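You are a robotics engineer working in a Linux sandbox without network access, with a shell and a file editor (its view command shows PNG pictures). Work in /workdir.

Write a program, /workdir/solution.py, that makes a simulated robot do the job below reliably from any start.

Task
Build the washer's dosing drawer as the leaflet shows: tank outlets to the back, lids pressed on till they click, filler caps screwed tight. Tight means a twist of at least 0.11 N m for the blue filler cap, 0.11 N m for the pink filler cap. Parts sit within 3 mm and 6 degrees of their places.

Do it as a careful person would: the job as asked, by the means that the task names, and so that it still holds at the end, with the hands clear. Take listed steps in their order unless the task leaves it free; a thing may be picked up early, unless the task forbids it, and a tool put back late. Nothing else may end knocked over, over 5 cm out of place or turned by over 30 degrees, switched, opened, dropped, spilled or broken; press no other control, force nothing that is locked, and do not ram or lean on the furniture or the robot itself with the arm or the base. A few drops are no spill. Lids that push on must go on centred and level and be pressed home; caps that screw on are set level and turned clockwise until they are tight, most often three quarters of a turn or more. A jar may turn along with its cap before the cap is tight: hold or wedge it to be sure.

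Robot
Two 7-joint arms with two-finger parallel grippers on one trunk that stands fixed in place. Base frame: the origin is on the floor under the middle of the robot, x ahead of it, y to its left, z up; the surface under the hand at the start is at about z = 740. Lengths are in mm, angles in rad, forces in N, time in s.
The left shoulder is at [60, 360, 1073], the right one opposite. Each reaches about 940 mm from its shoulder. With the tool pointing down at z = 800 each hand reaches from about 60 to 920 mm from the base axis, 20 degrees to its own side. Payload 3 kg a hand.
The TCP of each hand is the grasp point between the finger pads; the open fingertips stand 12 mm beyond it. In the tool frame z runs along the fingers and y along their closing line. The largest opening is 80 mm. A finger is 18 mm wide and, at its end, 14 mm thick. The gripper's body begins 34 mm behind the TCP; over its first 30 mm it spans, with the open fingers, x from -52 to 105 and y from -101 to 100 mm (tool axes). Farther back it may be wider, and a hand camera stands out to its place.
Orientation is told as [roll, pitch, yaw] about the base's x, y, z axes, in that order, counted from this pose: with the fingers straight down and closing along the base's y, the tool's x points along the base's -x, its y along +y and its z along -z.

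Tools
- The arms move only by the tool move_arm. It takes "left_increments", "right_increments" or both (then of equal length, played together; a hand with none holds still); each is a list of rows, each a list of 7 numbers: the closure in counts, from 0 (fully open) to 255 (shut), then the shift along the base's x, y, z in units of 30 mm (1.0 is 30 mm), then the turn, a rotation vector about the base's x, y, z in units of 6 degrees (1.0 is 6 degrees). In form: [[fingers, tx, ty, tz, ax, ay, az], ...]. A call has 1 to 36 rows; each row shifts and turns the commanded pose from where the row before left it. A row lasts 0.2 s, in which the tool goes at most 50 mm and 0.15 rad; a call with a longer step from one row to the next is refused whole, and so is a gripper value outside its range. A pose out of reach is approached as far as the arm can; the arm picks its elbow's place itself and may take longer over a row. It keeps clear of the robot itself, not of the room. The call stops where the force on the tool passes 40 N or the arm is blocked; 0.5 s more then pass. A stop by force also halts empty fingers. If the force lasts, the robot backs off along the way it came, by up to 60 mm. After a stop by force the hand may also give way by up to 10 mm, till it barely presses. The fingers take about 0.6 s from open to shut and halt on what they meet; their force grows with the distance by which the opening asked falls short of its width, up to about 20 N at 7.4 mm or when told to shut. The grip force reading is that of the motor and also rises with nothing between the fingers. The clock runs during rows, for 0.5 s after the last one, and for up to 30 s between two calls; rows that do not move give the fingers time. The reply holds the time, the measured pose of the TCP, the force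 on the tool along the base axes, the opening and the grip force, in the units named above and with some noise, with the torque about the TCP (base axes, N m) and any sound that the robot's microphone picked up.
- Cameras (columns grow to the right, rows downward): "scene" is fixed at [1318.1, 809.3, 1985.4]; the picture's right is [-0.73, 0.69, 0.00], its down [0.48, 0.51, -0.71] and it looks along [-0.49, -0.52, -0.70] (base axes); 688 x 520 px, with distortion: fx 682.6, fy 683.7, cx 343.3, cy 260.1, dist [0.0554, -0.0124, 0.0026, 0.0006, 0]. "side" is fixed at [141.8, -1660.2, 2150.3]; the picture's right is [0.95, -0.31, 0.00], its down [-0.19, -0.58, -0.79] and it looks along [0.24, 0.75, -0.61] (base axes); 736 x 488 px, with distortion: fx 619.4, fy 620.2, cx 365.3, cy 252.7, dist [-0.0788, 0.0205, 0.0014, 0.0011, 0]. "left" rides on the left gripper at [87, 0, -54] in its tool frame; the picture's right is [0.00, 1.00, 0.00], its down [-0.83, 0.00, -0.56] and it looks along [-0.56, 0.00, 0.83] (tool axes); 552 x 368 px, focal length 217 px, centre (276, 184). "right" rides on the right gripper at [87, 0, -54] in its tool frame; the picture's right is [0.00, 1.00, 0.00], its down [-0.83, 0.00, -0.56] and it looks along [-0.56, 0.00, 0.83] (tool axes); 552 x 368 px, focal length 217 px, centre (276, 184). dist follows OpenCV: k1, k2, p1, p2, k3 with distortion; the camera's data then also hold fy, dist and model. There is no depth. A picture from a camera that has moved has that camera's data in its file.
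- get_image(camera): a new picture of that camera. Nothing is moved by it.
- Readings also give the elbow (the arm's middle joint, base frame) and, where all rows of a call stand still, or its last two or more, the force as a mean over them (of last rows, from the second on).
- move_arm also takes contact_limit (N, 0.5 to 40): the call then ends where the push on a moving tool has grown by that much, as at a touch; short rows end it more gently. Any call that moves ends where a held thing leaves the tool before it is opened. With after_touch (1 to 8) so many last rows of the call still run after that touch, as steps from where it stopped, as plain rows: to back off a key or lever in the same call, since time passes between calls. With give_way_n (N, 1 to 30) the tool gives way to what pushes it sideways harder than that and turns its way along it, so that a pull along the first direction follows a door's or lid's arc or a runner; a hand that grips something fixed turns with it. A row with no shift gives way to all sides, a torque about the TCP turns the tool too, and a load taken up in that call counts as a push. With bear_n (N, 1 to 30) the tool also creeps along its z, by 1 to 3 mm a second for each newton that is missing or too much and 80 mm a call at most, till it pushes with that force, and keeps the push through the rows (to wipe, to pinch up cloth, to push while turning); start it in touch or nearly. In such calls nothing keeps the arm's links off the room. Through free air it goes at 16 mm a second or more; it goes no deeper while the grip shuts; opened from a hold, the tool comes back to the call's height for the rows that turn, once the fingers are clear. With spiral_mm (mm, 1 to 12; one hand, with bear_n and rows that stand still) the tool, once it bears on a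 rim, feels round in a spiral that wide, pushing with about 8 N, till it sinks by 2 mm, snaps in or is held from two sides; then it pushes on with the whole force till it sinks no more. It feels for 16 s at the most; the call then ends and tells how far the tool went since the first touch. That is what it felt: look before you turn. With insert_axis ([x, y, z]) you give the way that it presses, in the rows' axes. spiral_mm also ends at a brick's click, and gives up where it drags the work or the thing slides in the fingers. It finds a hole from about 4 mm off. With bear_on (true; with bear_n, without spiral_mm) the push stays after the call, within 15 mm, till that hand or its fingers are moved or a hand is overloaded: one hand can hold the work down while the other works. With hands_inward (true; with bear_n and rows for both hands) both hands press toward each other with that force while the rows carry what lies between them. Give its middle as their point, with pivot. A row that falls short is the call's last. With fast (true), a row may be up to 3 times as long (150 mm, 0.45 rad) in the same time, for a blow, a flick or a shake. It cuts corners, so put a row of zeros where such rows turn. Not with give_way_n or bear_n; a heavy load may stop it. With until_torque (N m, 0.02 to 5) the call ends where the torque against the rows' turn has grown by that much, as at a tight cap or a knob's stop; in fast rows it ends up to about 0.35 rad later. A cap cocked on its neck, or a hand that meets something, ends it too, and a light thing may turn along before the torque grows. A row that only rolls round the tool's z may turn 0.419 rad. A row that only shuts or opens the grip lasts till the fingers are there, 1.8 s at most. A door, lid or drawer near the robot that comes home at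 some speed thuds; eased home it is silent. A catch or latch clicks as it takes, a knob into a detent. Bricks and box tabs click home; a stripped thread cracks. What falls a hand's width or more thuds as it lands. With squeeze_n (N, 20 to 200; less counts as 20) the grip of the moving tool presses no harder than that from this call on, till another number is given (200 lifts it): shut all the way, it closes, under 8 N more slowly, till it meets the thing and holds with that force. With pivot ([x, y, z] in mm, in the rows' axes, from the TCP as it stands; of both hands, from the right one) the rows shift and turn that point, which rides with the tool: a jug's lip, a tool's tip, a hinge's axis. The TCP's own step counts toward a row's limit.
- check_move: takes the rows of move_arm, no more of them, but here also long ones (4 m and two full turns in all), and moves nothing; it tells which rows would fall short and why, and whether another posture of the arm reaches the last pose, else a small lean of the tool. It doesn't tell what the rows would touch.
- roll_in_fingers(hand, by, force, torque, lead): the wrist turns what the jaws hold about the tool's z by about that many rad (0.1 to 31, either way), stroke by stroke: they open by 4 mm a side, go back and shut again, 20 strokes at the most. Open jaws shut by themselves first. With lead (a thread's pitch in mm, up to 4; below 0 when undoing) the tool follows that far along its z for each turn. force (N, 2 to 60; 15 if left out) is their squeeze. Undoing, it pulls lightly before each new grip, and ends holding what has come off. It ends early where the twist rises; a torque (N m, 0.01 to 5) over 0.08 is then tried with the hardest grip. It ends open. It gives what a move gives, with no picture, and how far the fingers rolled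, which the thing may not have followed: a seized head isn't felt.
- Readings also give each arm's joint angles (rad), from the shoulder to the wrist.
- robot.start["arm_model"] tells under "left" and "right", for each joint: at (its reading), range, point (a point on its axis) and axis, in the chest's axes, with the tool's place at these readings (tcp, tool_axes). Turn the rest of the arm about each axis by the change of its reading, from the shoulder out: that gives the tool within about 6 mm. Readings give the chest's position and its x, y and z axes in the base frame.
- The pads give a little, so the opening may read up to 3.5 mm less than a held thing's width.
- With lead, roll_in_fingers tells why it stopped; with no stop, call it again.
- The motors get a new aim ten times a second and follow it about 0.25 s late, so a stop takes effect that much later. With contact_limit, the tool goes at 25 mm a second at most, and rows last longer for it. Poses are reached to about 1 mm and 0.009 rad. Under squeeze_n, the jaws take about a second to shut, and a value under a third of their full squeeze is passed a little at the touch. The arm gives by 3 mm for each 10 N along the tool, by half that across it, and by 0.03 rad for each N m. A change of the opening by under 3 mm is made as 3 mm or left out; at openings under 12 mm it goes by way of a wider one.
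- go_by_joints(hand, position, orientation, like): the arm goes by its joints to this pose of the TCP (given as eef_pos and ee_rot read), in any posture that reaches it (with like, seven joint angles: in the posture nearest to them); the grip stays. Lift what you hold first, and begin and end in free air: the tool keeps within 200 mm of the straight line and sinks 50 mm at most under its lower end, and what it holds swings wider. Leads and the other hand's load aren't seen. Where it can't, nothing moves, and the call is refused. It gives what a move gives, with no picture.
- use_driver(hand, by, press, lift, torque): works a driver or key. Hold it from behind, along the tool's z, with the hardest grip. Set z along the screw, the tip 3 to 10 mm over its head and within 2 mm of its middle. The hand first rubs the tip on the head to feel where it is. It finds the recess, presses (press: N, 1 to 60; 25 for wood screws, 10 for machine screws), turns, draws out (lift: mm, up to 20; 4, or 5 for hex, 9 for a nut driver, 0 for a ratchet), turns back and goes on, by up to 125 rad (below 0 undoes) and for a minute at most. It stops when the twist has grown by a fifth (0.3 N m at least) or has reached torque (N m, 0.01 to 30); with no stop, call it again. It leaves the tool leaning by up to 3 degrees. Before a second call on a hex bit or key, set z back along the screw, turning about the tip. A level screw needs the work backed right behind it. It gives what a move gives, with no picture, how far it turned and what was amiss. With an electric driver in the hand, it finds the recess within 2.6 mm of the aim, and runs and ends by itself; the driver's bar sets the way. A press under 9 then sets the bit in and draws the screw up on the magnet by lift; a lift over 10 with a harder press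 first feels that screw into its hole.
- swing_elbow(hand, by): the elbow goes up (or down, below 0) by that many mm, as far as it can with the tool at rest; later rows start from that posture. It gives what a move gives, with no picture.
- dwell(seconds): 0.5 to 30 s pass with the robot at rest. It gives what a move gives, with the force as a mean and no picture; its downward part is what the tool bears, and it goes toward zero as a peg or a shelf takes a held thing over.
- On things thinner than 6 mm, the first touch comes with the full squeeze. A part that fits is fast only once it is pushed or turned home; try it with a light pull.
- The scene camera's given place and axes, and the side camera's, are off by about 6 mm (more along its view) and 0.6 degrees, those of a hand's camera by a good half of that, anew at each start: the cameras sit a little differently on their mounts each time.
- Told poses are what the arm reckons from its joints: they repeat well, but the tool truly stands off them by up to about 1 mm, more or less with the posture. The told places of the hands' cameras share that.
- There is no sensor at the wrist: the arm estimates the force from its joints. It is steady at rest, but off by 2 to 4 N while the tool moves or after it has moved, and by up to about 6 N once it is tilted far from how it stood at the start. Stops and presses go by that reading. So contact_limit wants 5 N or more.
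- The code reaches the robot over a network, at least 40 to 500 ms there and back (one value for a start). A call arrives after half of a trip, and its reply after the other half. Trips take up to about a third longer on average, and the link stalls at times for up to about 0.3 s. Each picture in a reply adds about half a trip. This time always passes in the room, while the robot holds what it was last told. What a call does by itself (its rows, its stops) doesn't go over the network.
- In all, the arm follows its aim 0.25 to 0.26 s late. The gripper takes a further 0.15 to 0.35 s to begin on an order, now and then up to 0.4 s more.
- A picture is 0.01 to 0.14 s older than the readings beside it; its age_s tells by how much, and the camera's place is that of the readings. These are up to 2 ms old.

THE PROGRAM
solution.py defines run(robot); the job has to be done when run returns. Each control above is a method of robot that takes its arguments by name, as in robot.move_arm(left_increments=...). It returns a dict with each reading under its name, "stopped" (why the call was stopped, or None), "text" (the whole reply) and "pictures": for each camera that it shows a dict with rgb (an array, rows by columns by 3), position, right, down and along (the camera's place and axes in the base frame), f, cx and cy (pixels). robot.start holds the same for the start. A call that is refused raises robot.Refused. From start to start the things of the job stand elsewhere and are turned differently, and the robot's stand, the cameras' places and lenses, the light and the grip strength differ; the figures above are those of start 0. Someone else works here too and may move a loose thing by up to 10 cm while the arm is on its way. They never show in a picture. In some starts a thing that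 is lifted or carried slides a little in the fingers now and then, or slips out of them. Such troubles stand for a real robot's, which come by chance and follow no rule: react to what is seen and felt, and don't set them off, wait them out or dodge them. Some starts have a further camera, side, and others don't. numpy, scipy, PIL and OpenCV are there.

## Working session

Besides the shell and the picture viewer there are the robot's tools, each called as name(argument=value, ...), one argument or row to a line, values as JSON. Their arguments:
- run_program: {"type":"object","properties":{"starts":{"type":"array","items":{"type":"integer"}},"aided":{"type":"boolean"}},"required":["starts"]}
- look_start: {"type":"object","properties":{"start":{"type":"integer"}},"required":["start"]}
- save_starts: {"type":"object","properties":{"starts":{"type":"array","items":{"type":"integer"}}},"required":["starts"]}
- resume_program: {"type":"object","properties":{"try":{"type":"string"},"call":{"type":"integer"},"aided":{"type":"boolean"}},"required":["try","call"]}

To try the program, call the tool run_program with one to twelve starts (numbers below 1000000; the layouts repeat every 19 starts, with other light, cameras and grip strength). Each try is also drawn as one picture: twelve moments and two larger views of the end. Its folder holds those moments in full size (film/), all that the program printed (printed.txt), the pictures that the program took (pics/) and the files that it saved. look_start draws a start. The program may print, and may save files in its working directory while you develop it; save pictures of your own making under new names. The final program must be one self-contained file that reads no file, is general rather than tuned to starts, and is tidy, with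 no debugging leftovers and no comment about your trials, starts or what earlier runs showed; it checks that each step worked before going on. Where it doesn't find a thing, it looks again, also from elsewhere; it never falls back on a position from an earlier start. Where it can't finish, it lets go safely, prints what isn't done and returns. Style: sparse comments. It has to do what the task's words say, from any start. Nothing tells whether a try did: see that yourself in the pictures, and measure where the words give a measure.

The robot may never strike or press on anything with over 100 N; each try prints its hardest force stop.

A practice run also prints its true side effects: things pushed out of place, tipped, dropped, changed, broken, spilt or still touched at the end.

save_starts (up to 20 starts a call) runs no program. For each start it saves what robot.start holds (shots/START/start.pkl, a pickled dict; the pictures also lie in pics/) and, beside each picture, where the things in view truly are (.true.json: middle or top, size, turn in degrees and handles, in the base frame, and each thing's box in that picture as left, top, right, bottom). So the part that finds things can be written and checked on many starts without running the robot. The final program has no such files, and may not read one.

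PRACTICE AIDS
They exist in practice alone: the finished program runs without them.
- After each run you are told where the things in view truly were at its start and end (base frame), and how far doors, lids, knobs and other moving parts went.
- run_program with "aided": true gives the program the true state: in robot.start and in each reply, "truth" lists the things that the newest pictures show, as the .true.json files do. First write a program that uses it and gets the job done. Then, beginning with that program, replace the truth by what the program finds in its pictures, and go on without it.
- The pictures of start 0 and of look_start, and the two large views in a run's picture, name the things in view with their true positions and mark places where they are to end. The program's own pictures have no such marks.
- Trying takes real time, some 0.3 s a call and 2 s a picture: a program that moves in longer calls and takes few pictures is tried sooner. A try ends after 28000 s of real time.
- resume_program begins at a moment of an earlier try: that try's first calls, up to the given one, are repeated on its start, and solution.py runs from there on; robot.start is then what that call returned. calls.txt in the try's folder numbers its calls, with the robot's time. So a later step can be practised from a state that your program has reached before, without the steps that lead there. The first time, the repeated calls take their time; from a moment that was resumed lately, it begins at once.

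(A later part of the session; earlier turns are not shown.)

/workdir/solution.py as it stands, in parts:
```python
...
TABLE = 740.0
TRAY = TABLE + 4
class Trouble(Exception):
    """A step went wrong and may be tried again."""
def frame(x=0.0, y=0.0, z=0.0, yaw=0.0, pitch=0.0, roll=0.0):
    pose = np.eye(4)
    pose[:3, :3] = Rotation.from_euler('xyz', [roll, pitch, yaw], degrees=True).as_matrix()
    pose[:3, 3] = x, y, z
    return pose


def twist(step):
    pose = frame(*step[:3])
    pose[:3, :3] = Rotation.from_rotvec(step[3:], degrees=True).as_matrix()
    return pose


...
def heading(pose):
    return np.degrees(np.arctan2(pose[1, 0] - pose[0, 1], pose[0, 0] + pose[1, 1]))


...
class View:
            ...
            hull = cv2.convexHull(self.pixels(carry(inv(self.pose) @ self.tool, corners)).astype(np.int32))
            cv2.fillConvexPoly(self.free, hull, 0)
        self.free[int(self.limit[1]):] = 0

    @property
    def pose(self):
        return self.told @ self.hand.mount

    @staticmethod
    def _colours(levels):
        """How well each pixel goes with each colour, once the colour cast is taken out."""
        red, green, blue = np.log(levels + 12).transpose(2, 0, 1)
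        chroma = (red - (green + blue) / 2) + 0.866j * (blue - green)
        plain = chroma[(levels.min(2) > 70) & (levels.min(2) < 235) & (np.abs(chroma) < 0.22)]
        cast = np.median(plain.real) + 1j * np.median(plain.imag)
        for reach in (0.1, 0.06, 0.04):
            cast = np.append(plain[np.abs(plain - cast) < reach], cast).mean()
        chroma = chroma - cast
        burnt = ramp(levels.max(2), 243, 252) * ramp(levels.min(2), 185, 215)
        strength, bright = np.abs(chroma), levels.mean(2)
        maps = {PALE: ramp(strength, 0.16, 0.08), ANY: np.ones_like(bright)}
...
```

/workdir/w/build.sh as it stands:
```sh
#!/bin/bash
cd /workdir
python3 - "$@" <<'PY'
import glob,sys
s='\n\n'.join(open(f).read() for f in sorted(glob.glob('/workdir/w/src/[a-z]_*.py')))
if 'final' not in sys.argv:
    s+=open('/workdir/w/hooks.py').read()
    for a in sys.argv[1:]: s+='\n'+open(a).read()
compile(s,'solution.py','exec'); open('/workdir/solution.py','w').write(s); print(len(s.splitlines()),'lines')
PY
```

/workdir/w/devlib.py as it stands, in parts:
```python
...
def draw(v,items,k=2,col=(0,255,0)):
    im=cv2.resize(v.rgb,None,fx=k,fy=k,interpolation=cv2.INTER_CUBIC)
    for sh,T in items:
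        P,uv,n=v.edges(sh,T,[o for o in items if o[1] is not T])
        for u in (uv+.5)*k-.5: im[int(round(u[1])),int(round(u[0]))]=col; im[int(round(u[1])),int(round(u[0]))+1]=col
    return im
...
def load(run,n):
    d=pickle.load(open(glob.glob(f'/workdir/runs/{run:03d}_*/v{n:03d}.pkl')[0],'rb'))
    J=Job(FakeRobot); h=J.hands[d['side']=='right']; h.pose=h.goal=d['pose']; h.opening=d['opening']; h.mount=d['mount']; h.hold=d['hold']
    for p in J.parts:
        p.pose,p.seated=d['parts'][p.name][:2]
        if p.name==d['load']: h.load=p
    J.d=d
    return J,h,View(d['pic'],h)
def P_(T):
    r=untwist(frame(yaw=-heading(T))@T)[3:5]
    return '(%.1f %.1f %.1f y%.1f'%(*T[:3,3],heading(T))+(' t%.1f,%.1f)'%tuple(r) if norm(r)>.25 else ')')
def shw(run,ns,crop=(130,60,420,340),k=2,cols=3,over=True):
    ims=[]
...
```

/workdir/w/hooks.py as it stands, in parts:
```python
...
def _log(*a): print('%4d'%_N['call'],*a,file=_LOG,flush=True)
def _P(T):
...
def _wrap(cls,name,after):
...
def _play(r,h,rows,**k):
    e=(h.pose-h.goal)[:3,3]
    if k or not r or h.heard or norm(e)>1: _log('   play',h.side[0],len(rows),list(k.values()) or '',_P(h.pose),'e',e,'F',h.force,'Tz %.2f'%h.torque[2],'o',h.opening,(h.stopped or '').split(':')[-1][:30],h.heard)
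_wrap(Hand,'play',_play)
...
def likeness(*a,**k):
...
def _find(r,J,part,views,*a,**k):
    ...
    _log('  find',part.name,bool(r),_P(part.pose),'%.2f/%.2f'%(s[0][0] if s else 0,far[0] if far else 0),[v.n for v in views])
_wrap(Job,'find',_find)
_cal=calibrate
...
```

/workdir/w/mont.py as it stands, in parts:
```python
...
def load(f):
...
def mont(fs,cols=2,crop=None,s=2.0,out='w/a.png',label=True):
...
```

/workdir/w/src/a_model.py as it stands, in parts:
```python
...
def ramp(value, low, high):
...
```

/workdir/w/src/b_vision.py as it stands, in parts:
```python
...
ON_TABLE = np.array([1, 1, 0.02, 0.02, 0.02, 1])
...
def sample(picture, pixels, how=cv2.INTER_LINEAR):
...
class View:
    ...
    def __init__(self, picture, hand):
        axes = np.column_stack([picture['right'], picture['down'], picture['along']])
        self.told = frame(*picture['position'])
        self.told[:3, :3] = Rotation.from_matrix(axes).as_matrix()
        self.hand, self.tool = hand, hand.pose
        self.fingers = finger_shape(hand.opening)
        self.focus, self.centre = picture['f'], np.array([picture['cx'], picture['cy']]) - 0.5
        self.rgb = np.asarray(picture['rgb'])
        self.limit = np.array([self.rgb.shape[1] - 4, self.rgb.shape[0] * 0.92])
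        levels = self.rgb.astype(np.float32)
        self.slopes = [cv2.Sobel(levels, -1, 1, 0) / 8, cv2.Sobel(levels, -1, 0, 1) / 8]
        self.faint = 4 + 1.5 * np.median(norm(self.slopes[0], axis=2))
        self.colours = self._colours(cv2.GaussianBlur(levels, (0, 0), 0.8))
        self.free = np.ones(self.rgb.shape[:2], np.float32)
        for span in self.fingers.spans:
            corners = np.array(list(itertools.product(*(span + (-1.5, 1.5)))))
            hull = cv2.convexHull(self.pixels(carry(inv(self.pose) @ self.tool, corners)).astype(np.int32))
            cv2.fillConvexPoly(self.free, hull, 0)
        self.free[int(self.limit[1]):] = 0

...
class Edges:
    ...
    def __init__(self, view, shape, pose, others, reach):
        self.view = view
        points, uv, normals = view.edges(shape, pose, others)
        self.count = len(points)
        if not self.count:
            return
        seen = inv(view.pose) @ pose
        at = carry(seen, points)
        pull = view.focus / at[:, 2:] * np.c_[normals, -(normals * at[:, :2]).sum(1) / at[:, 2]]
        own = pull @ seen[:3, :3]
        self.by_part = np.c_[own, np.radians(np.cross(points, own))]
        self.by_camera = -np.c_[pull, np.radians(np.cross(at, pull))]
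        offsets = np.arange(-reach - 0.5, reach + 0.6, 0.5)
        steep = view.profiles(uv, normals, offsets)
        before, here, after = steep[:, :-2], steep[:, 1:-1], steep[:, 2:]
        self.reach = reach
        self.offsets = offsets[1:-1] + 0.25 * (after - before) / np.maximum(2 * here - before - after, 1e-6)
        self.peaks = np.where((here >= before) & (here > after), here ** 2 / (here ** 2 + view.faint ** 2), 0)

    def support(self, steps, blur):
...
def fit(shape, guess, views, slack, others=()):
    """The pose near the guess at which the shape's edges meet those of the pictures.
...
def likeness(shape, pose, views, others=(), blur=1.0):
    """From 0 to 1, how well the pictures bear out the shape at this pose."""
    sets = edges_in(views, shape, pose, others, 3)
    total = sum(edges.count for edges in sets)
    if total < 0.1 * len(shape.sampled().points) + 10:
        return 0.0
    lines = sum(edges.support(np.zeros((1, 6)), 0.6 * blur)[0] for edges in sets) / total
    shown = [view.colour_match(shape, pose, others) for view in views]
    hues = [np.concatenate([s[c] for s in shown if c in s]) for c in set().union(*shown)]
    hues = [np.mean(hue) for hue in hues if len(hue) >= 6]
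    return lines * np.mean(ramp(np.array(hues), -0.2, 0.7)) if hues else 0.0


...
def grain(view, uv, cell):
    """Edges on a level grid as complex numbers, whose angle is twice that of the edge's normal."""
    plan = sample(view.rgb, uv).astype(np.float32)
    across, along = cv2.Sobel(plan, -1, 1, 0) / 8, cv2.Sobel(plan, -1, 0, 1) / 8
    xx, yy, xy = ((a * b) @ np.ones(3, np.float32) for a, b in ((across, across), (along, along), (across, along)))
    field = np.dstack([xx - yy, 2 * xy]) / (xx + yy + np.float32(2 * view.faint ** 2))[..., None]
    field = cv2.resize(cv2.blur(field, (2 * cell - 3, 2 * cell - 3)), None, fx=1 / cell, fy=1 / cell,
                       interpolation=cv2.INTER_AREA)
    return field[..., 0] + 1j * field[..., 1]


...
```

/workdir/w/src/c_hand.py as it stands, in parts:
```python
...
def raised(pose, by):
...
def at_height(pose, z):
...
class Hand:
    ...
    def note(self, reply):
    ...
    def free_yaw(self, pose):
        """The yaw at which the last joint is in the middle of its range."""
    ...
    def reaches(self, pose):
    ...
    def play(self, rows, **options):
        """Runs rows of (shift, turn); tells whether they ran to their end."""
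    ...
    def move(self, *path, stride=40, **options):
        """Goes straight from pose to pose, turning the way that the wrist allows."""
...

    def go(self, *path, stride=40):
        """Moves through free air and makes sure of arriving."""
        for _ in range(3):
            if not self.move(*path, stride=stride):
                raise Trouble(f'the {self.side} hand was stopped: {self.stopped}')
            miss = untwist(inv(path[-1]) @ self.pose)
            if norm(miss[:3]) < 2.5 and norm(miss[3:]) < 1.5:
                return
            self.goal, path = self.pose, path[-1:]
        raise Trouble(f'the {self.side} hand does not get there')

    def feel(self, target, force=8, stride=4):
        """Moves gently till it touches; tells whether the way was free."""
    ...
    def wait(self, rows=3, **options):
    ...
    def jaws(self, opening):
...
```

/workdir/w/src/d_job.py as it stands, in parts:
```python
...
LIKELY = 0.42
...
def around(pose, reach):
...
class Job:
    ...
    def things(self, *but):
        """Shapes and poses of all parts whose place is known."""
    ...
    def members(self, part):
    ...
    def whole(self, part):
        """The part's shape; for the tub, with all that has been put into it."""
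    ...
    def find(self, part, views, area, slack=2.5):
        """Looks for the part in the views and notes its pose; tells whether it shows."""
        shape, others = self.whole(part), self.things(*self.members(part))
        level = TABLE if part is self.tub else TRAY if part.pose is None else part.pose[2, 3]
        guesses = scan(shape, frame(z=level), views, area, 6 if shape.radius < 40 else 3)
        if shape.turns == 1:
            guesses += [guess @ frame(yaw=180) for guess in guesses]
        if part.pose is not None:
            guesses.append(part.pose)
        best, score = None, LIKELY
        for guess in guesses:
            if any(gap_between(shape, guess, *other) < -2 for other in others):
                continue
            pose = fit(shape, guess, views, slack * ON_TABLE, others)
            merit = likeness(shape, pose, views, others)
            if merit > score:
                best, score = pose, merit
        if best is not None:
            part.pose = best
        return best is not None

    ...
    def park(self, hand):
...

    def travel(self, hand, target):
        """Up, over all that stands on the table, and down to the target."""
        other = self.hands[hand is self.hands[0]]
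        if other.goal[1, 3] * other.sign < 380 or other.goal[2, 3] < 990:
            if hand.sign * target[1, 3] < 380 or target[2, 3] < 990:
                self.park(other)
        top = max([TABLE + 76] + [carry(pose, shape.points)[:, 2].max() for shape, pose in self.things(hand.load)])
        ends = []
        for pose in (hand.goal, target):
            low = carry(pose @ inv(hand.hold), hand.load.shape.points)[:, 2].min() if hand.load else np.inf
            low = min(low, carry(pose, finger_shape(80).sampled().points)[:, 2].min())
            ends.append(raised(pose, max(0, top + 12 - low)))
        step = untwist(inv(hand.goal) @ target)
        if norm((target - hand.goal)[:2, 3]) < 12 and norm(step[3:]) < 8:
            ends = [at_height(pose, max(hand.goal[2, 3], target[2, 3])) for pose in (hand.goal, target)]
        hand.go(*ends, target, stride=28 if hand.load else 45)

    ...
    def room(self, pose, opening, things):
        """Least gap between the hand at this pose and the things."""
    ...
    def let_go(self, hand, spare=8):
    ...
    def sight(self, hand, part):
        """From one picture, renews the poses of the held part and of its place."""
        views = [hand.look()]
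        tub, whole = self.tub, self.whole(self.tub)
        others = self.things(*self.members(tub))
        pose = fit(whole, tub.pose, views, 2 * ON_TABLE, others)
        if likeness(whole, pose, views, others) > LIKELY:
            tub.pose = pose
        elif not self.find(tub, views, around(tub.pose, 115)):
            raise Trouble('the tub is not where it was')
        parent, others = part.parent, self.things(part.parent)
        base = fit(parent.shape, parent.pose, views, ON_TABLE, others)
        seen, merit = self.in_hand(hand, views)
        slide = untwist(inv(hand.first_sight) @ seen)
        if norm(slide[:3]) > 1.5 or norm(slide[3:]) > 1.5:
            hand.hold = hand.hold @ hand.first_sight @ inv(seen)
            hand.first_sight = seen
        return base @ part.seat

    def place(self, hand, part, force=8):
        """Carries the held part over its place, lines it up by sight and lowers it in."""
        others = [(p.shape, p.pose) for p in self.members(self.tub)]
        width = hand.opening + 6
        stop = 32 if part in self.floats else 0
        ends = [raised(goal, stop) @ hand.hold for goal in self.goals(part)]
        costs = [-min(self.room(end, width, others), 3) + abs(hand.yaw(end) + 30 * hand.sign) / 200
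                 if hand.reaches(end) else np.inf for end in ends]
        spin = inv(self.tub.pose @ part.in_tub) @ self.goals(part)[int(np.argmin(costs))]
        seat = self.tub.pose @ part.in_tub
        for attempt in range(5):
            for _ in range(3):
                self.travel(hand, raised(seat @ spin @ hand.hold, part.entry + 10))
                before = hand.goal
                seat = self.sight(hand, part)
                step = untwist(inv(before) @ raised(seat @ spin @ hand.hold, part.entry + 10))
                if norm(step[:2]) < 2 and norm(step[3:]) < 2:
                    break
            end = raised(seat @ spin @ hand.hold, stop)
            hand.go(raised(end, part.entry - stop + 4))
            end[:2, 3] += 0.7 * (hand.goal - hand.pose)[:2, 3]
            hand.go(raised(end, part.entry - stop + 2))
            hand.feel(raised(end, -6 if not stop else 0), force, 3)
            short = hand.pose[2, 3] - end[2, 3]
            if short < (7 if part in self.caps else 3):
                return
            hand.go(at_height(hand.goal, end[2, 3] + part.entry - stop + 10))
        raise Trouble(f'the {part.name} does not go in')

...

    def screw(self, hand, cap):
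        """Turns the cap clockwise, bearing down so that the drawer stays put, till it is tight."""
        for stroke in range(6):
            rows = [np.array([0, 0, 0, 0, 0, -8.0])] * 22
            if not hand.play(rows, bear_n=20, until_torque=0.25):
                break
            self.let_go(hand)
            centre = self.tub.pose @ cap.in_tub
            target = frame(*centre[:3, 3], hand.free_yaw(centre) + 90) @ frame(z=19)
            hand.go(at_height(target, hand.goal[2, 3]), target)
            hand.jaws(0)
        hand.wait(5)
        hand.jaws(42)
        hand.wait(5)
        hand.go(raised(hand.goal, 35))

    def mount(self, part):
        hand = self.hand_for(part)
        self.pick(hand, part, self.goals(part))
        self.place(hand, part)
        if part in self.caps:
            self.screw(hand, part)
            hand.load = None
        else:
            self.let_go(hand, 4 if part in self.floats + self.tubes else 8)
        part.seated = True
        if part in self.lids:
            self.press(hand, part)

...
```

```bash
cd /workdir; grep -h "roll_in" runs/01[2-6]_start0/solution.py | head -3; grep -h -i "roll" runs/01[2-6]_start0/printed.txt | cut -c1-420 | head -4
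python3 - <<'EOF'
f='w/src/c_hand.py'; s=open(f).read()
s=s.replace("""            if norm(miss[:3]) < 2.5 and norm(miss[3:]) < 1.5:
                return
            self.goal, path = self.pose, path[-1:]
""","""            if norm(miss[:3]) < within and norm(miss[3:]) < 1.2:
                self.goal = self.goal @ twist(0.7 * miss)
                return
            self.goal, path = self.pose, path[-1:]
""").replace("def go(self, *path, stride=40):","def go(self, *path, stride=40, within=2.5):")
open(f,'w').write(s)
f='w/src/d_job.py'; s=open(f).read()
s=s.replace("""        level = TABLE if part is self.tub else TRAY if part.pose is None else part.pose[2, 3]
""","""        level = TABLE if part is self.tub else TRAY
""")
s=s.replace("""        if part.pose is not None:
            guesses.append(part.pose)
        best, score = None, LIKELY
        for guess in guesses:
""","""        guesses = [(guess, 0) for guess in guesses]
        if part.pose is not None:
            guesses.append((frame(*part.pose[:2, 3], level, heading(part.pose)), 0.06))
        best, score = None, LIKELY
        for guess, credit in guesses:
""").replace("merit = likeness(shape, pose, views, others)\n","merit = likeness(shape, pose, views, others) + credit\n")
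s=s.replace(s[s.index("        tub, whole = self.tub, self.whole(self.tub)"):s.index("            raise Trouble('the tub is not where it was')")],
"""        if not self.find(self.tub, views, around(self.tub.pose, 115), 2):
""")
s=s.replace("""            hand.go(raised(end, part.entry - stop + 4))
            end[:2, 3] += 0.7 * (hand.goal - hand.pose)[:2, 3]
""","""            hand.go(raised(end, part.entry - stop + 5))
""")
s=s.replace(s[s.index("    def screw(self"):s.index("    def mount(self")],'''    def steady(self, hand, lid):
        """Sets closed fingertips on the lid, leaning well away, so that the drawer cannot turn."""
        top = self.tub.pose @ lid.in_tub
        outward = np.sign(lid.in_tub[0, 3])
        poses = [top @ frame(17 * outward, y, 13.6 + 15, 90 + 90 * outward, pitch) for pitch in (-48, -40) for y in (-45, 45)]
        others = self.things(*self.members(self.tub))
        pose = max(poses, key=lambda p: min(self.room(p, 0, others), 10) + 100 * hand.reaches(p))
        hand.jaws(0)
        hand.go(at_height(hand.goal, 1000), pose @ frame(z=100), raised(pose, 10))
        hand.feel(raised(pose, -8), 6, 2)
        hand.move(raised(hand.goal, -4))

    def screw(self, hand, cap):
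        """Turns the cap clockwise till it is tight, while the other hand steadies the drawer."""
        helper = self.hands[hand is self.hands[0]]
        centre = cap.pose
        target = frame(*centre[:3, 3], hand.free_yaw(centre) + 45) @ frame(z=16.5)
        hand.jaws(44)
        hand.go(raised(target, 30))
        self.steady(helper, self.lids[cap is self.caps[0]])
        hand.go(raised(target, 15))
        hand.feel(target, 8, 3)
        for _ in range(4):
            r = hand.robot.roll_in_fingers(hand=hand.side, by=12, force=20, torque=0.2, lead=3)
            hand.note(r)
            hand.goal = hand.pose
            _log('   roll', _P(hand.pose), hand.opening, [l for l in r['text'].splitlines() if not l.startswith(('t:', 'left', 'right', 'chest'))], helper.force)
            if 'twist' in r['text'] or 'torque of' in r['text']:
                break
        hand.jaws(0)
        for k in range(3):
            hand.wait(5)
            _log('    rest', hand.torque[2])
        for k in range(8):
            hand.play([np.array([0, 0, 0, 0, 0, -1.0])] + [np.zeros(6)] * 4)
            _log('    twist', _P(hand.pose), hand.torque[2], hand.heard)
        hand.jaws(44)
        hand.wait(5)
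        _log('    open', _P(hand.pose), hand.torque[2])
        hand.go(raised(hand.goal, 35))
        helper.goal = helper.pose
        helper.go(raised(helper.goal, 15), raised(helper.goal, 15) @ frame(z=100))
        self.park(helper)

''')
s=s.replace("""        if part in self.caps:
            self.screw(hand, part)
            hand.load = None
        else:
            self.let_go(hand, 4 if part in self.floats + self.tubes else 8)
""","""        self.let_go(hand, 4 if part in self.floats + self.tubes else 8)
        if part in self.caps:
            self.screw(hand, part)
""")
s=s.replace("""        if other.goal[1, 3] * other.sign < 380 or other.goal[2, 3] < 990:
            if hand.sign * target[1, 3] < 380 or target[2, 3] < 990:
                self.park(other)
""","""        if not self.parked(other, other.goal) and not self.parked(hand, target):
            self.park(other)
""").replace("""    def travel(self""","""    @staticmethod
    def parked(hand, pose):
        return hand.sign * pose[1, 3] > 380 and pose[2, 3] > 990

    def travel(self""")
open(f,'w').write(s)
f='w/hooks.py'; s=open(f).read()
s=s.replace("if k or not r or h.heard or norm(e)>1: _log('   play',h.side[0],len(rows),list(k.values()) or '',_P(h.pose),'e',e,'F',h.force,'Tz %.2f'%h.torque[2],'o',h.opening,(h.stopped or '').split(':')[-1][:30],h.heard)",
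"if k or not r or h.heard or norm(e)>2.5: _log('   play',h.side[0],len(rows),list(k.values()) or '',_P(h.pose),*(('e',e) if r else ('STOP',h.stopped.split(': ')[-1][:22])),*(('F',h.force) if norm(h.force)>4.5 else ()),h.heard)")
open(f,'w').write(s)
EOF
w/build.sh
```

```text
        b.last=robot.roll_in_fingers(hand=h,by=6.0,force=15,torque=tq,lead=3); b.show(h,'roll %s %4.0f'%(tq,np.degrees(b.last[h+'_ee_rot'][2]))); print(b.extra()); print([k for k in b.last])
roll 0.15   14 r [599.5 -70.7 828.1] err [-1.7  1.2 -1.2] [ -0.03   0.44 -26.19] F [-0.7, -0.2, 2.1] T [-0.14, -0.13, 0.13] o 48.4 0.1 t 282.1 ['fingers rolled: 1.78', 'strokes: 4', 'stopped: the twist at the wrist rose to the torque asked for']
['fingers rolled: 1.78', 'strokes: 4', 'stopped: the twist at the wrist rose to the torque asked for']
['stopped', 'text', 't', 'left_eef_pos', 'left_ee_rot', 'left_contact_force', 'left_mean force', 'left_wrist_torque', 'left_opening', 'left_gripper_force', 'left_joint angles', 'left_elbow', 'right_eef_pos', 'right_ee_rot', 'right_contact_force', 'right_mean force', 'right_wrist_torque', 'right_opening', 'right_gripper_force', 'right_joint angles', 'right_elbow', 'chest position', 'chest axes', 'fingers rolled', 'str
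roll 0.15   -0 r [599.6 -70.7 828.1] err [-1.6  1.2 -1.2] [  0.18   0.37 -40.4 ] F [-1.0, -0.3, 2.6] T [-0.03, -0.17, 0.21] o 48.0 0.1 t 295.0 ['fingers rolled: 0.157', 'strokes: 2', 'stopped: the twist at the wrist rose to the torque asked for']
1087 lines
```

run_program(
  starts=[1],
)

```text
start 1: the program ran to its end; ended at 304 s after 174 calls; force stops 0; side effects: dd lid0 is still touched; picture: runs/019_start1/film.png
truly, at the start (base frame, mm): drawer tub middle [747.0, 24.0, 758.0], turned 82.0 degrees; blue tank middle [690.0, 252.0, 774.0], turned -90.0 degrees; filter tube middle [630.0, 418.0, 768.0], turned -90.0 degrees; level float middle [687.0, 414.0, 752.0], turned -90.0 degrees; pink tank middle [696.0, -196.0, 774.0], turned -83.0 degrees; filter tube middle [656.0, -368.0, 768.0], turned -83.0 degrees; level float middle [712.0, -357.0, 752.0], turned -83.0 degrees; gel flap middle [815.0, -200.0, 768.0], turned -83.0 degrees; drawer front middle [815.0, 330.0, 779.0], turned -90.0 degrees; blue tank lid middle [701.0, 342.0, 755.0], turned -105.0 degrees; blue filler cap middle [750.0, 414.0, 751.0], turned -90.0 degrees; pink tank lid middle [699.0, -282.0, 755.0], turned -83.0 degrees; pink filler cap middle [774.0, -350.0, 751.0], turned -83.0 degrees; softener parts tray middle [740.0, -270.0, 748.0], turned -83.0 degrees; detergent parts tray middle [725.0, 330.0, 746.0], turned -90.0 degrees
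truly, at the end (base frame, mm): drawer tub middle [651.0, 28.0, 758.0], turned -89.0 degrees; blue tank middle [662.0, 90.0, 774.0], turned -89.0 degrees; filter tube middle [691.0, 90.0, 772.0], turned -120.0 degrees; level float middle [622.0, 89.0, 756.0], turned -136.0 degrees; pink tank middle [664.0, -33.0, 774.0], turned -90.0 degrees; filter tube middle [692.0, -33.0, 772.0], turned -53.0 degrees; level float middle [624.0, -33.0, 756.0], turned -10.0 degrees; gel flap middle [637.0, 28.0, 768.0], turned -89.0 degrees; drawer front middle [815.0, 330.0, 779.0], turned -90.0 degrees; blue tank lid middle [656.0, 91.0, 827.0], turned -90.0 degrees; blue filler cap middle [750.0, 414.0, 751.0], turned -90.0 degrees; pink tank lid middle [699.0, -282.0, 755.0], turned -83.0 degrees; pink filler cap middle [774.0, -350.0, 751.0], turned -83.0 degrees; detergent parts tray middle [725.0, 330.0, 746.0], turned -90.0 degrees; softener parts tray middle [740.0, -270.0, 748.0], turned -83.0 degrees; drawer leaflet middle [1064.0, 21.0, 873.0], turned -91.0 degrees
truly, parts that move: green mailer right front ear turns from 90 (shut) to 0 (open) degrees: -0 at the start, -0 to -0 on the way, -0 at the end
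<run_path>.Trouble: the tub is not where it was
t 303.7 calls 174 pics 44 cpu 61
```

```bash
cd /workdir; cut -c1-330 runs/019_start1/log.txt | grep -v '   pic' | sed -n '/mount ok ..pink lid/,$p'; grep -c . runs/019_start1/log.txt; grep '!!' runs/019_start1/log.txt
```

```text
177
 174 !! place Trouble the tub is not where it was
```

```bash
cd /workdir; cut -c1-150 runs/019_start1/log.txt | grep 'find tub\|cal' ; tail -8 runs/019_start1/log.txt | cut -c1-150;  python3 -c "
exec(open('w/devlib.py').read())
shw(19,[44,40],crop=None,k=1,cols=2) if 0 else None
ims=[]
for n in (44,40):
    J,h,v=load(19,n); ims.append(draw(v,J.things(),3)[:,250:1400])
mont(ims,2,None,.66,'w/a.png')"
```

```text
   7   cal left [1.85, -1.67, -4.99, 0.35, 0.02, 0.08] 3
  13   cal left [1.13, -1.53, -4.71, 0.35, 0.21, -0.05] 6
  22   cal right [-0.11, 2.31, -0.44, 0.39, -0.21, -0.24] 3
  28   cal right [0.39, 2.66, -0.39, 0.46, -0.3, -0.3] 6
  31   find tub True (739.6 24.6 740.0 y82.2) 0.50/0.36 [7, 14]
  34   find tub True (739.1 24.3 740.0 y82.0) 0.60/0.40 [15]
  54   find tub True (663.7 28.1 740.0 y-90.5) 0.56/0.26 [18]
  70   find tub True (660.3 27.2 740.0 y-90.4) 0.55/0.20 [21]
  72   find tub True (660.3 27.2 740.0 y-90.4) 0.61/0.23 [22]
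  88   find tub True (660.7 28.1 740.0 y-90.4) 0.48/0.17 [25]
 104   find tub True (658.3 26.6 740.0 y-90.8) 0.47/0.18 [28]
 106   find tub True (658.4 26.5 740.0 y-90.7) 0.47/0.18 [29]
 121   find tub True (655.9 27.1 740.0 y-89.0) 0.53/0.18 [32]
 123   find tub True (655.7 27.0 740.0 y-89.1) 0.52/0.19 [33]
 139   find tub True (657.0 28.8 740.0 y-88.8) 0.45/0.18 [36]
 141   find tub True (656.8 28.4 740.0 y-88.4) 0.47/0.19 [37]
 156   find tub True (655.7 28.1 740.0 y-89.4) 0.47/0.08 [40]
 158   find tub True (655.6 28.7 740.0 y-89.5) 0.47/0.16 [41]
 174   find tub False (655.6 28.7 740.0 y-89.5) 0.33/0.15 [44]
 171    shut 53.3 (700.2 340.6 761.8 y-14.9 t-0.1,0.2)
 172    pic 43 l (700.2 340.6 761.8 y-14.9 t-0.1,0.2)
 172    inhand (0.7 -0.7 -17.7 y90.2 t-0.3,0.0) bias [-0.5  0.3  1.   0.1  0.3 -0.3] 0.66
 172   pick ok ['blue lid'] t=299
 174    pic 44 l (654.6 90.1 833.3 y-0.3 t-0.2,0.3)
 174   find tub False (655.6 28.7 740.0 y-89.5) 0.33/0.15 [44]
 174 !! place Trouble the tub is not where it was
 174 line 1085, in run line 1013, in run line 1007, in build line 995, in mount line 926, in place line 1068, in _s line 902, in sight <run_path>.Trou
```

View /workdir/w/a.png

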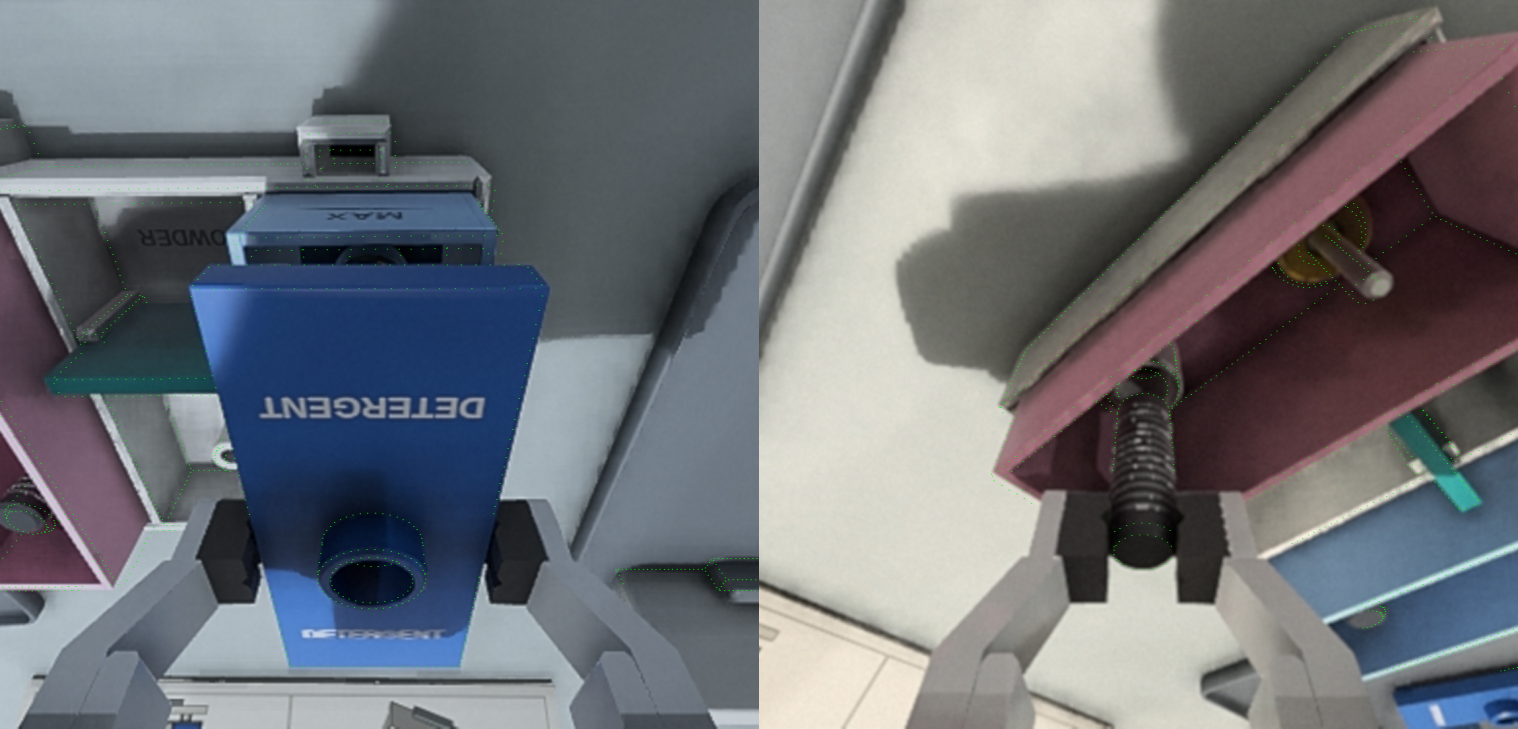

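```bash
cd /workdir; grep 'front' runs/019_start1/log.txt | head -2; python3 - <<'EOF'
f='w/src/b_vision.py'; s=open(f).read()
s=s.replace("""        self.faint = 4 + 1.5 * np.median(norm(self.slopes[0], axis=2))
""","""        self.faint = 1.2 + 0.02 * cv2.blur(levels.mean(2), (7, 7)) + 1.5 * np.median(norm(self.slopes[0], axis=2))
""")
s=s.replace("""        self.peaks = np.where((here >= before) & (here > after), here ** 2 / (here ** 2 + view.faint ** 2), 0)
""","""        faint = sample(view.faint, uv[:, None])
        self.peaks = np.where((here >= before) & (here > after), here ** 2 / (here ** 2 + faint ** 2), 0)
""")
s=s.replace("(xx + yy + np.float32(2 * view.faint ** 2))[..., None]","(xx + yy + 2 * sample(view.faint, uv) ** 2 + 1)[..., None]")
s=s.replace("""    hues = [np.mean(hue) for hue in hues if len(hue) >= 6]
    return lines * np.mean(ramp(np.array(hues), -0.2, 0.7)) if hues else 0.0
""","""    if sum(map(len, hues)) < 6:
        return 0.0
    return lines * np.average([ramp(hue.mean(), -0.2, 0.7) for hue in hues], weights=[len(hue) ** 0.5 for hue in hues])
""")
open(f,'w').write(s)
f='w/src/d_job.py'; s=open(f).read()
s=s.replace("best, score = None, LIKELY\n","best, score = None, 0.33 if len(self.members(part)) > 1 else LIKELY\n")
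open(f,'w').write(s)
f='w/hooks.py'; s=open(f).read()
s=s.replace("_wrap(Job,'find',_find)","""_f0=Job.find
def _f1(J,part,views,*a,**k):
    st={p.name:(p.pose,p.seated) for p in J.parts}; mounts=[v.hand.mount for v in views]; _LK.clear()
    r=_f0(J,part,views,*a,**k); _find(r,J,part,views)
    _pk.dump(dict(part=part.name,views=[v.n for v in views],mounts=mounts,a=a,k=k,state=st,ok=r,pose=part.pose,call=_N['call']),_FIND); _FIND.flush(); return r
_FIND=open('finds.pkl','wb'); Job.find=_f1""")
open(f,'w').write(s)
EOF
cat > /tmp/t1.py <<'EOF'
exec(open('/workdir/w/devlib.py').read())
o=[]
for n in (18,21,25,28,32,36,40,44):
    J,h,v=load(19,n); sh=J.whole(J.tub); ot=J.things(*J.members(J.tub)); p=fit(sh,J.tub.pose,[v],2*ON_TABLE,ot)
    print(n,P_(p),'%.2f'%likeness(sh,p,[v],ot),['%.2f'%likeness(sh,fit(sh,p@frame(*d),[v],2*ON_TABLE,ot),[v],ot) for d in ((0,25),(0,-25),(20,0),(0,0,0,15))])
EOF
python3 /tmp/t1.py; w/build.sh
```

```text
  13   find drawer front True (814.7 328.6 744.0 y-90.2) 0.58/0.46 [1, 2, 3, 4, 5, 6]
18 (663.5 28.1 740.6 y-90.4) 0.48 ['0.24', '0.22', '0.15', '0.19']
21 (660.3 27.1 740.0 y-90.4) 0.59 ['0.26', '0.21', '0.22', '0.19']
25 (660.8 28.1 740.0 y-90.5) 0.47 ['0.27', '0.16', '0.25', '0.17']
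28 (658.3 26.6 740.0 y-90.8) 0.48 ['0.27', '0.19', '0.29', '0.24']
32 (655.9 27.1 740.0 y-89.0) 0.55 ['0.25', '0.27', '0.17', '0.20']
36 (657.0 28.8 740.1 y-88.8) 0.45 ['0.23', '0.29', '0.17', '0.18']
40 (655.7 28.1 740.0 y-89.4) 0.50 ['0.22', '0.24', '0.10', '0.16']
44 (654.1 27.1 740.0 y-89.8) 0.40 ['0.19', '0.12', '0.17', '0.17']
1094 lines
```

run_program(
  starts=[1],
)

```text
start 1: the program ran to its end; ended at 605 s after 313 calls; force stops 0; side effects: none; picture: runs/020_start1/film.png
truly, at the start (base frame, mm): drawer tub middle [747.0, 24.0, 758.0], turned 82.0 degrees; blue tank middle [690.0, 252.0, 774.0], turned -90.0 degrees; filter tube middle [630.0, 418.0, 768.0], turned -90.0 degrees; level float middle [687.0, 414.0, 752.0], turned -90.0 degrees; pink tank middle [696.0, -196.0, 774.0], turned -83.0 degrees; filter tube middle [656.0, -368.0, 768.0], turned -83.0 degrees; level float middle [712.0, -357.0, 752.0], turned -83.0 degrees; gel flap middle [815.0, -200.0, 768.0], turned -83.0 degrees; drawer front middle [815.0, 330.0, 779.0], turned -90.0 degrees; blue tank lid middle [701.0, 342.0, 755.0], turned -105.0 degrees; blue filler cap middle [750.0, 414.0, 751.0], turned -90.0 degrees; pink tank lid middle [699.0, -282.0, 755.0], turned -83.0 degrees; pink filler cap middle [774.0, -350.0, 751.0], turned -83.0 degrees; softener parts tray middle [740.0, -270.0, 748.0], turned -83.0 degrees; detergent parts tray middle [725.0, 330.0, 746.0], turned -90.0 degrees
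truly, at the end (base frame, mm): drawer tub middle [649.0, 28.0, 758.0], turned -101.0 degrees; blue tank middle [672.0, 85.0, 774.0], turned -101.0 degrees; filter tube middle [700.0, 79.0, 772.0], turned -135.0 degrees; level float middle [633.0, 93.0, 756.0], turned -174.0 degrees; pink tank middle [651.0, -35.0, 774.0], turned -101.0 degrees; filter tube middle [679.0, -40.0, 772.0], turned -63.0 degrees; level float middle [612.0, -27.0, 756.0], turned -41.0 degrees; gel flap middle [635.0, 30.0, 768.0], turned -101.0 degrees; drawer front middle [567.0, 43.0, 776.0], turned -101.0 degrees; blue tank lid middle [665.0, 87.0, 812.0], turned -101.0 degrees; blue filler cap middle [665.0, 87.0, 821.0], turned 47.0 degrees; pink tank lid middle [644.0, -34.0, 811.0], turned -102.0 degrees; pink filler cap middle [644.0, -34.0, 820.0], turned 100.0 degrees; detergent parts tray middle [725.0, 330.0, 746.0], turned -90.0 degrees; softener parts tray middle [739.0, -270.0, 748.0], turned -83.0 degrees
truly, parts that move: green mailer right front ear turns from 90 (shut) to 0 (open) degrees: -0 at the start, -0 to -0 on the way, -0 at the end
t 605.4 calls 313 pics 59 cpu 80
```

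```bash
cd /workdir; cut -c1-330 runs/020_start1/log.txt | grep -v '   pic' | sed -n '/mount ok ..pink lid/,$p';  grep '!!' runs/020_start1/log.txt
```

```text
 205  mount ok ['pink lid'] t=342
 205   grip blue filler cap l (0.0 0.0 16.0 y0.0) (32, 46)
 209   find blue filler cap True (749.7 413.1 744.0 y-0.0) 0.63/0.33 [49]
 212    play l 7 [8] (749.5 413.4 759.3 y0.1) e [-0.2  0.3 -0.7] 
 213    shut 31.0 (749.4 413.4 759.0 y0.1)
 214    inhand (1.5 -0.3 -15.0 y0.0) bias [-0.9  0.   0.8  0.  -0.1 -0. ] 0.69
 216   find tub True (657.5 25.5 740.0 y-91.1) 0.59/0.26 [51]
 216    inhand (1.5 -0.3 -15.0 y0.0) slide [-0.3  0.2 -0.1 -0.1  0.1  0. ] 0.77
 216   sight blue filler cap seat (658.6 85.7 814.0 y-90.9) dtub [ 0.3 -1.4 -0.5] [0.77]
 219    play l 7 [8] (658.0 86.3 834.1 y-30.9) STOP the force on the tool  
 219   place ok ['blue filler cap'] t=366
 224    shut 0.0 (519.2 -399.4 999.5 y-0.1 t0.1,0.2)
 226    play r 9 [6] (610.9 -51.1 827.9 y88.9 t-0.1,-47.9) STOP the force on the tool  
 227    play r 1  (611.9 -50.9 827.8 y89.0 t-0.1,-48.1) e [1.  0.2 3.9] F [1.1 2.7 9.6] 
 229    play l 6 [8] (659.1 85.3 836.2 y-24.6 t-0.2,-0.2) e [-0.1  0.   0.6] 
 230    roll (659.5 86.3 832.8 y-159.8 t0.2,0.3) 47.9 ['fingers rolled: 9.285', 'strokes: 5', 'stopped: the twist at the wrist rose to the torque asked for'] [1.1 2.7 9.6]
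 231    shut 30.6 (659.3 86.3 833.0 y-159.8 t0.2,0.3)
 232     rest 0.05
 233     rest 0.02
 234     rest 0.04
 235     twist (659.4 85.9 833.1 y-160.5 t0.4,0.3) 0.31 
 236     twist (659.6 85.6 833.0 y-160.8 t0.3,0.3) 0.59 
 237     twist (659.1 85.4 833.1 y-162.3 t0.2,0.5) 0.49 
 238     twist (659.6 85.1 833.2 y-162.9 t0.2,0.5) 0.62 
 239     twist (659.8 85.4 833.0 y-164.0 t0.1,0.3) 0.68 
 240     twist (659.4 85.6 833.2 y-164.8 t0.2,0.4) 0.65 
 241     twist (659.8 85.3 833.1 y-165.7 t0.1,0.4) 0.67 
 242     twist (658.8 86.0 833.0 y-167.1 t0.1,0.4) 0.63 
 244     open (659.2 86.1 833.1 y-167.6 t0.1,0.4) 0.23
 246    play r 4  (608.7 -125.4 904.9 y88.9 t-0.0,-47.9) e [-1.7 -0.1 -4.6] 
 248  mount ok ['blue filler cap'] t=452
 248   grip pink filler cap r (0.0 0.0 16.0 y15.0) (32, 46)
 252   find pink filler cap True (774.8 -349.4 744.0 y-0.0) 0.54/0.20 [52]
 255    play r 7 [8] (775.1 -349.6 760.3 y15.1 t-0.3,-0.2) e [ 0.3 -0.2  0.3] 
 256    shut 30.6 (774.8 -349.6 759.8 y15.1)
 257    inhand (0.7 0.1 -15.8 y-15.0) bias [-0.7 -0.   0.8 -0.1 -0.7  0. ] 0.73
 259   find tub True (653.0 26.2 740.0 y-97.9) 0.46/0.23 [54]
 259    inhand (0.7 0.1 -15.8 y-15.0) slide [-0.4  0.3 -0.1  0.3  0.6 -0. ] 0.69
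 259   sight pink filler cap seat (644.6 -34.1 814.0 y-98.1) dtub [-0.7 -4.5 -6.8] [0.69]
 261   find tub True (652.9 26.4 740.0 y-97.9) 0.46/0.23 [55]
 261    inhand (0.7 0.1 -15.8 y-15.0) slide [-0.2  0.6  0.   0.4  0.8  0. ] 0.70
 261   sight pink filler cap seat (644.4 -33.9 814.0 y-98.0) dtub [-0.2 -0.2  0. ] [0.7]
 264    play r 6 [8] (643.9 -33.8 833.6 y22.0) STOP the force on the tool  
 264   place ok ['pink filler cap'] t=482
 269    shut 0.0 (520.6 398.9 1000.1 y-0.3 t-0.1,-0.4)
 271    play l 9 [6] (619.3 110.3 829.7 y-98.1 t0.2,-48.0) STOP the force on the tool  
 272    play l 1  (619.7 110.5 829.5 y-98.1 t0.3,-48.0) e [0.4 0.2 3.8] F [1.3 0.8 7.2] 
 274    play r 6 [8] (644.4 -33.3 833.5 y118.9) e [-0.1  0.1 -0.8] 
 275    roll (643.5 -33.7 830.3 y-17.0 t0.2,0.5) 47.9 ['fingers rolled: 9.285', 'strokes: 5', 'stopped: the twist at the wrist rose to the torque asked for'] [1.3 0.8 7.2]
 276    shut 30.6 (643.5 -33.6 830.4 y-17.0 t0.2,0.5)
 277     rest -0.06
 278     rest -0.07
 279     rest -0.06
 280     twist (643.4 -33.4 830.4 y-18.0 t0.2,0.5) 0.02 
 281     twist (643.3 -33.4 830.4 y-18.6 t0.2,0.5) 0.17 
 282     twist (643.3 -33.3 830.4 y-19.6 t0.1,0.6) 0.06 
 283     twist (643.3 -33.3 830.4 y-20.7 t0.1,0.6) 0.09 
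 284     twist (643.4 -33.2 830.4 y-21.4 t0.1,0.6) 0.21 
 285     twist (643.4 -33.2 830.4 y-22.3 t-0.0,0.6) 0.32 
 286     twist (643.0 -33.3 830.3 y-23.2 t-0.0,0.6) 0.2 
 287     twist (643.2 -33.3 830.4 y-23.8 t-0.0,0.7) 0.5 
 289     open (643.9 -32.9 830.7 y-24.8 t-0.0,0.7) -0.12
 291    play l 4  (628.4 183.2 907.1 y-98.0 t0.2,-47.9) e [-1.4 -0.9 -4.3] 
 293  mount ok ['pink filler cap'] t=571
 293   grip drawer front l (0.0 0.0 64.0 y0.0) (14, 28)
 297   find drawer front True (813.9 328.9 744.0 y-90.1) 0.70/0.55 [56]
 300    play l 7 [8] (814.1 329.1 808.5 y-90.1) e [0.2 0.2 0.5] 
 301    shut 13.7 (814.1 329.2 808.5 y-90.1)
 302    inhand (0.0 -1.0 -64.4 y-0.1) bias [-0.2  0.1  0.8  0.1  0.2 -0. ] 0.79
 304   find tub True (652.7 26.0 740.0 y-100.7) 0.50/0.20 [58]
 304    inhand (0.0 -1.0 -64.4 y-0.1) slide [ 0.8 -0.1  0.2 -0.1 -0.6  0. ] 0.69
 304   sight drawer front seat (565.9 42.4 740.0 y-100.7) dtub [ 0.4 -0.1 -2.8] [0.69]
 306   find tub True (652.8 25.7 740.0 y-100.9) 0.52/0.21 [59]
 306    inhand (0.0 -1.0 -64.4 y-0.1) slide [ 0.8  0.   0.6 -0.1 -0.4 -0. ] 0.69
 306   sight drawer front seat (566.0 42.3 740.0 y-100.8) dtub [ 0.3  0.1 -0.2] [0.69]
 309    play l 11 [8] (567.2 42.0 805.5 y-100.5) STOP the force on the tool  
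 309   place ok ['drawer front'] t=599
 311  mount ok ['drawer front'] t=601
```

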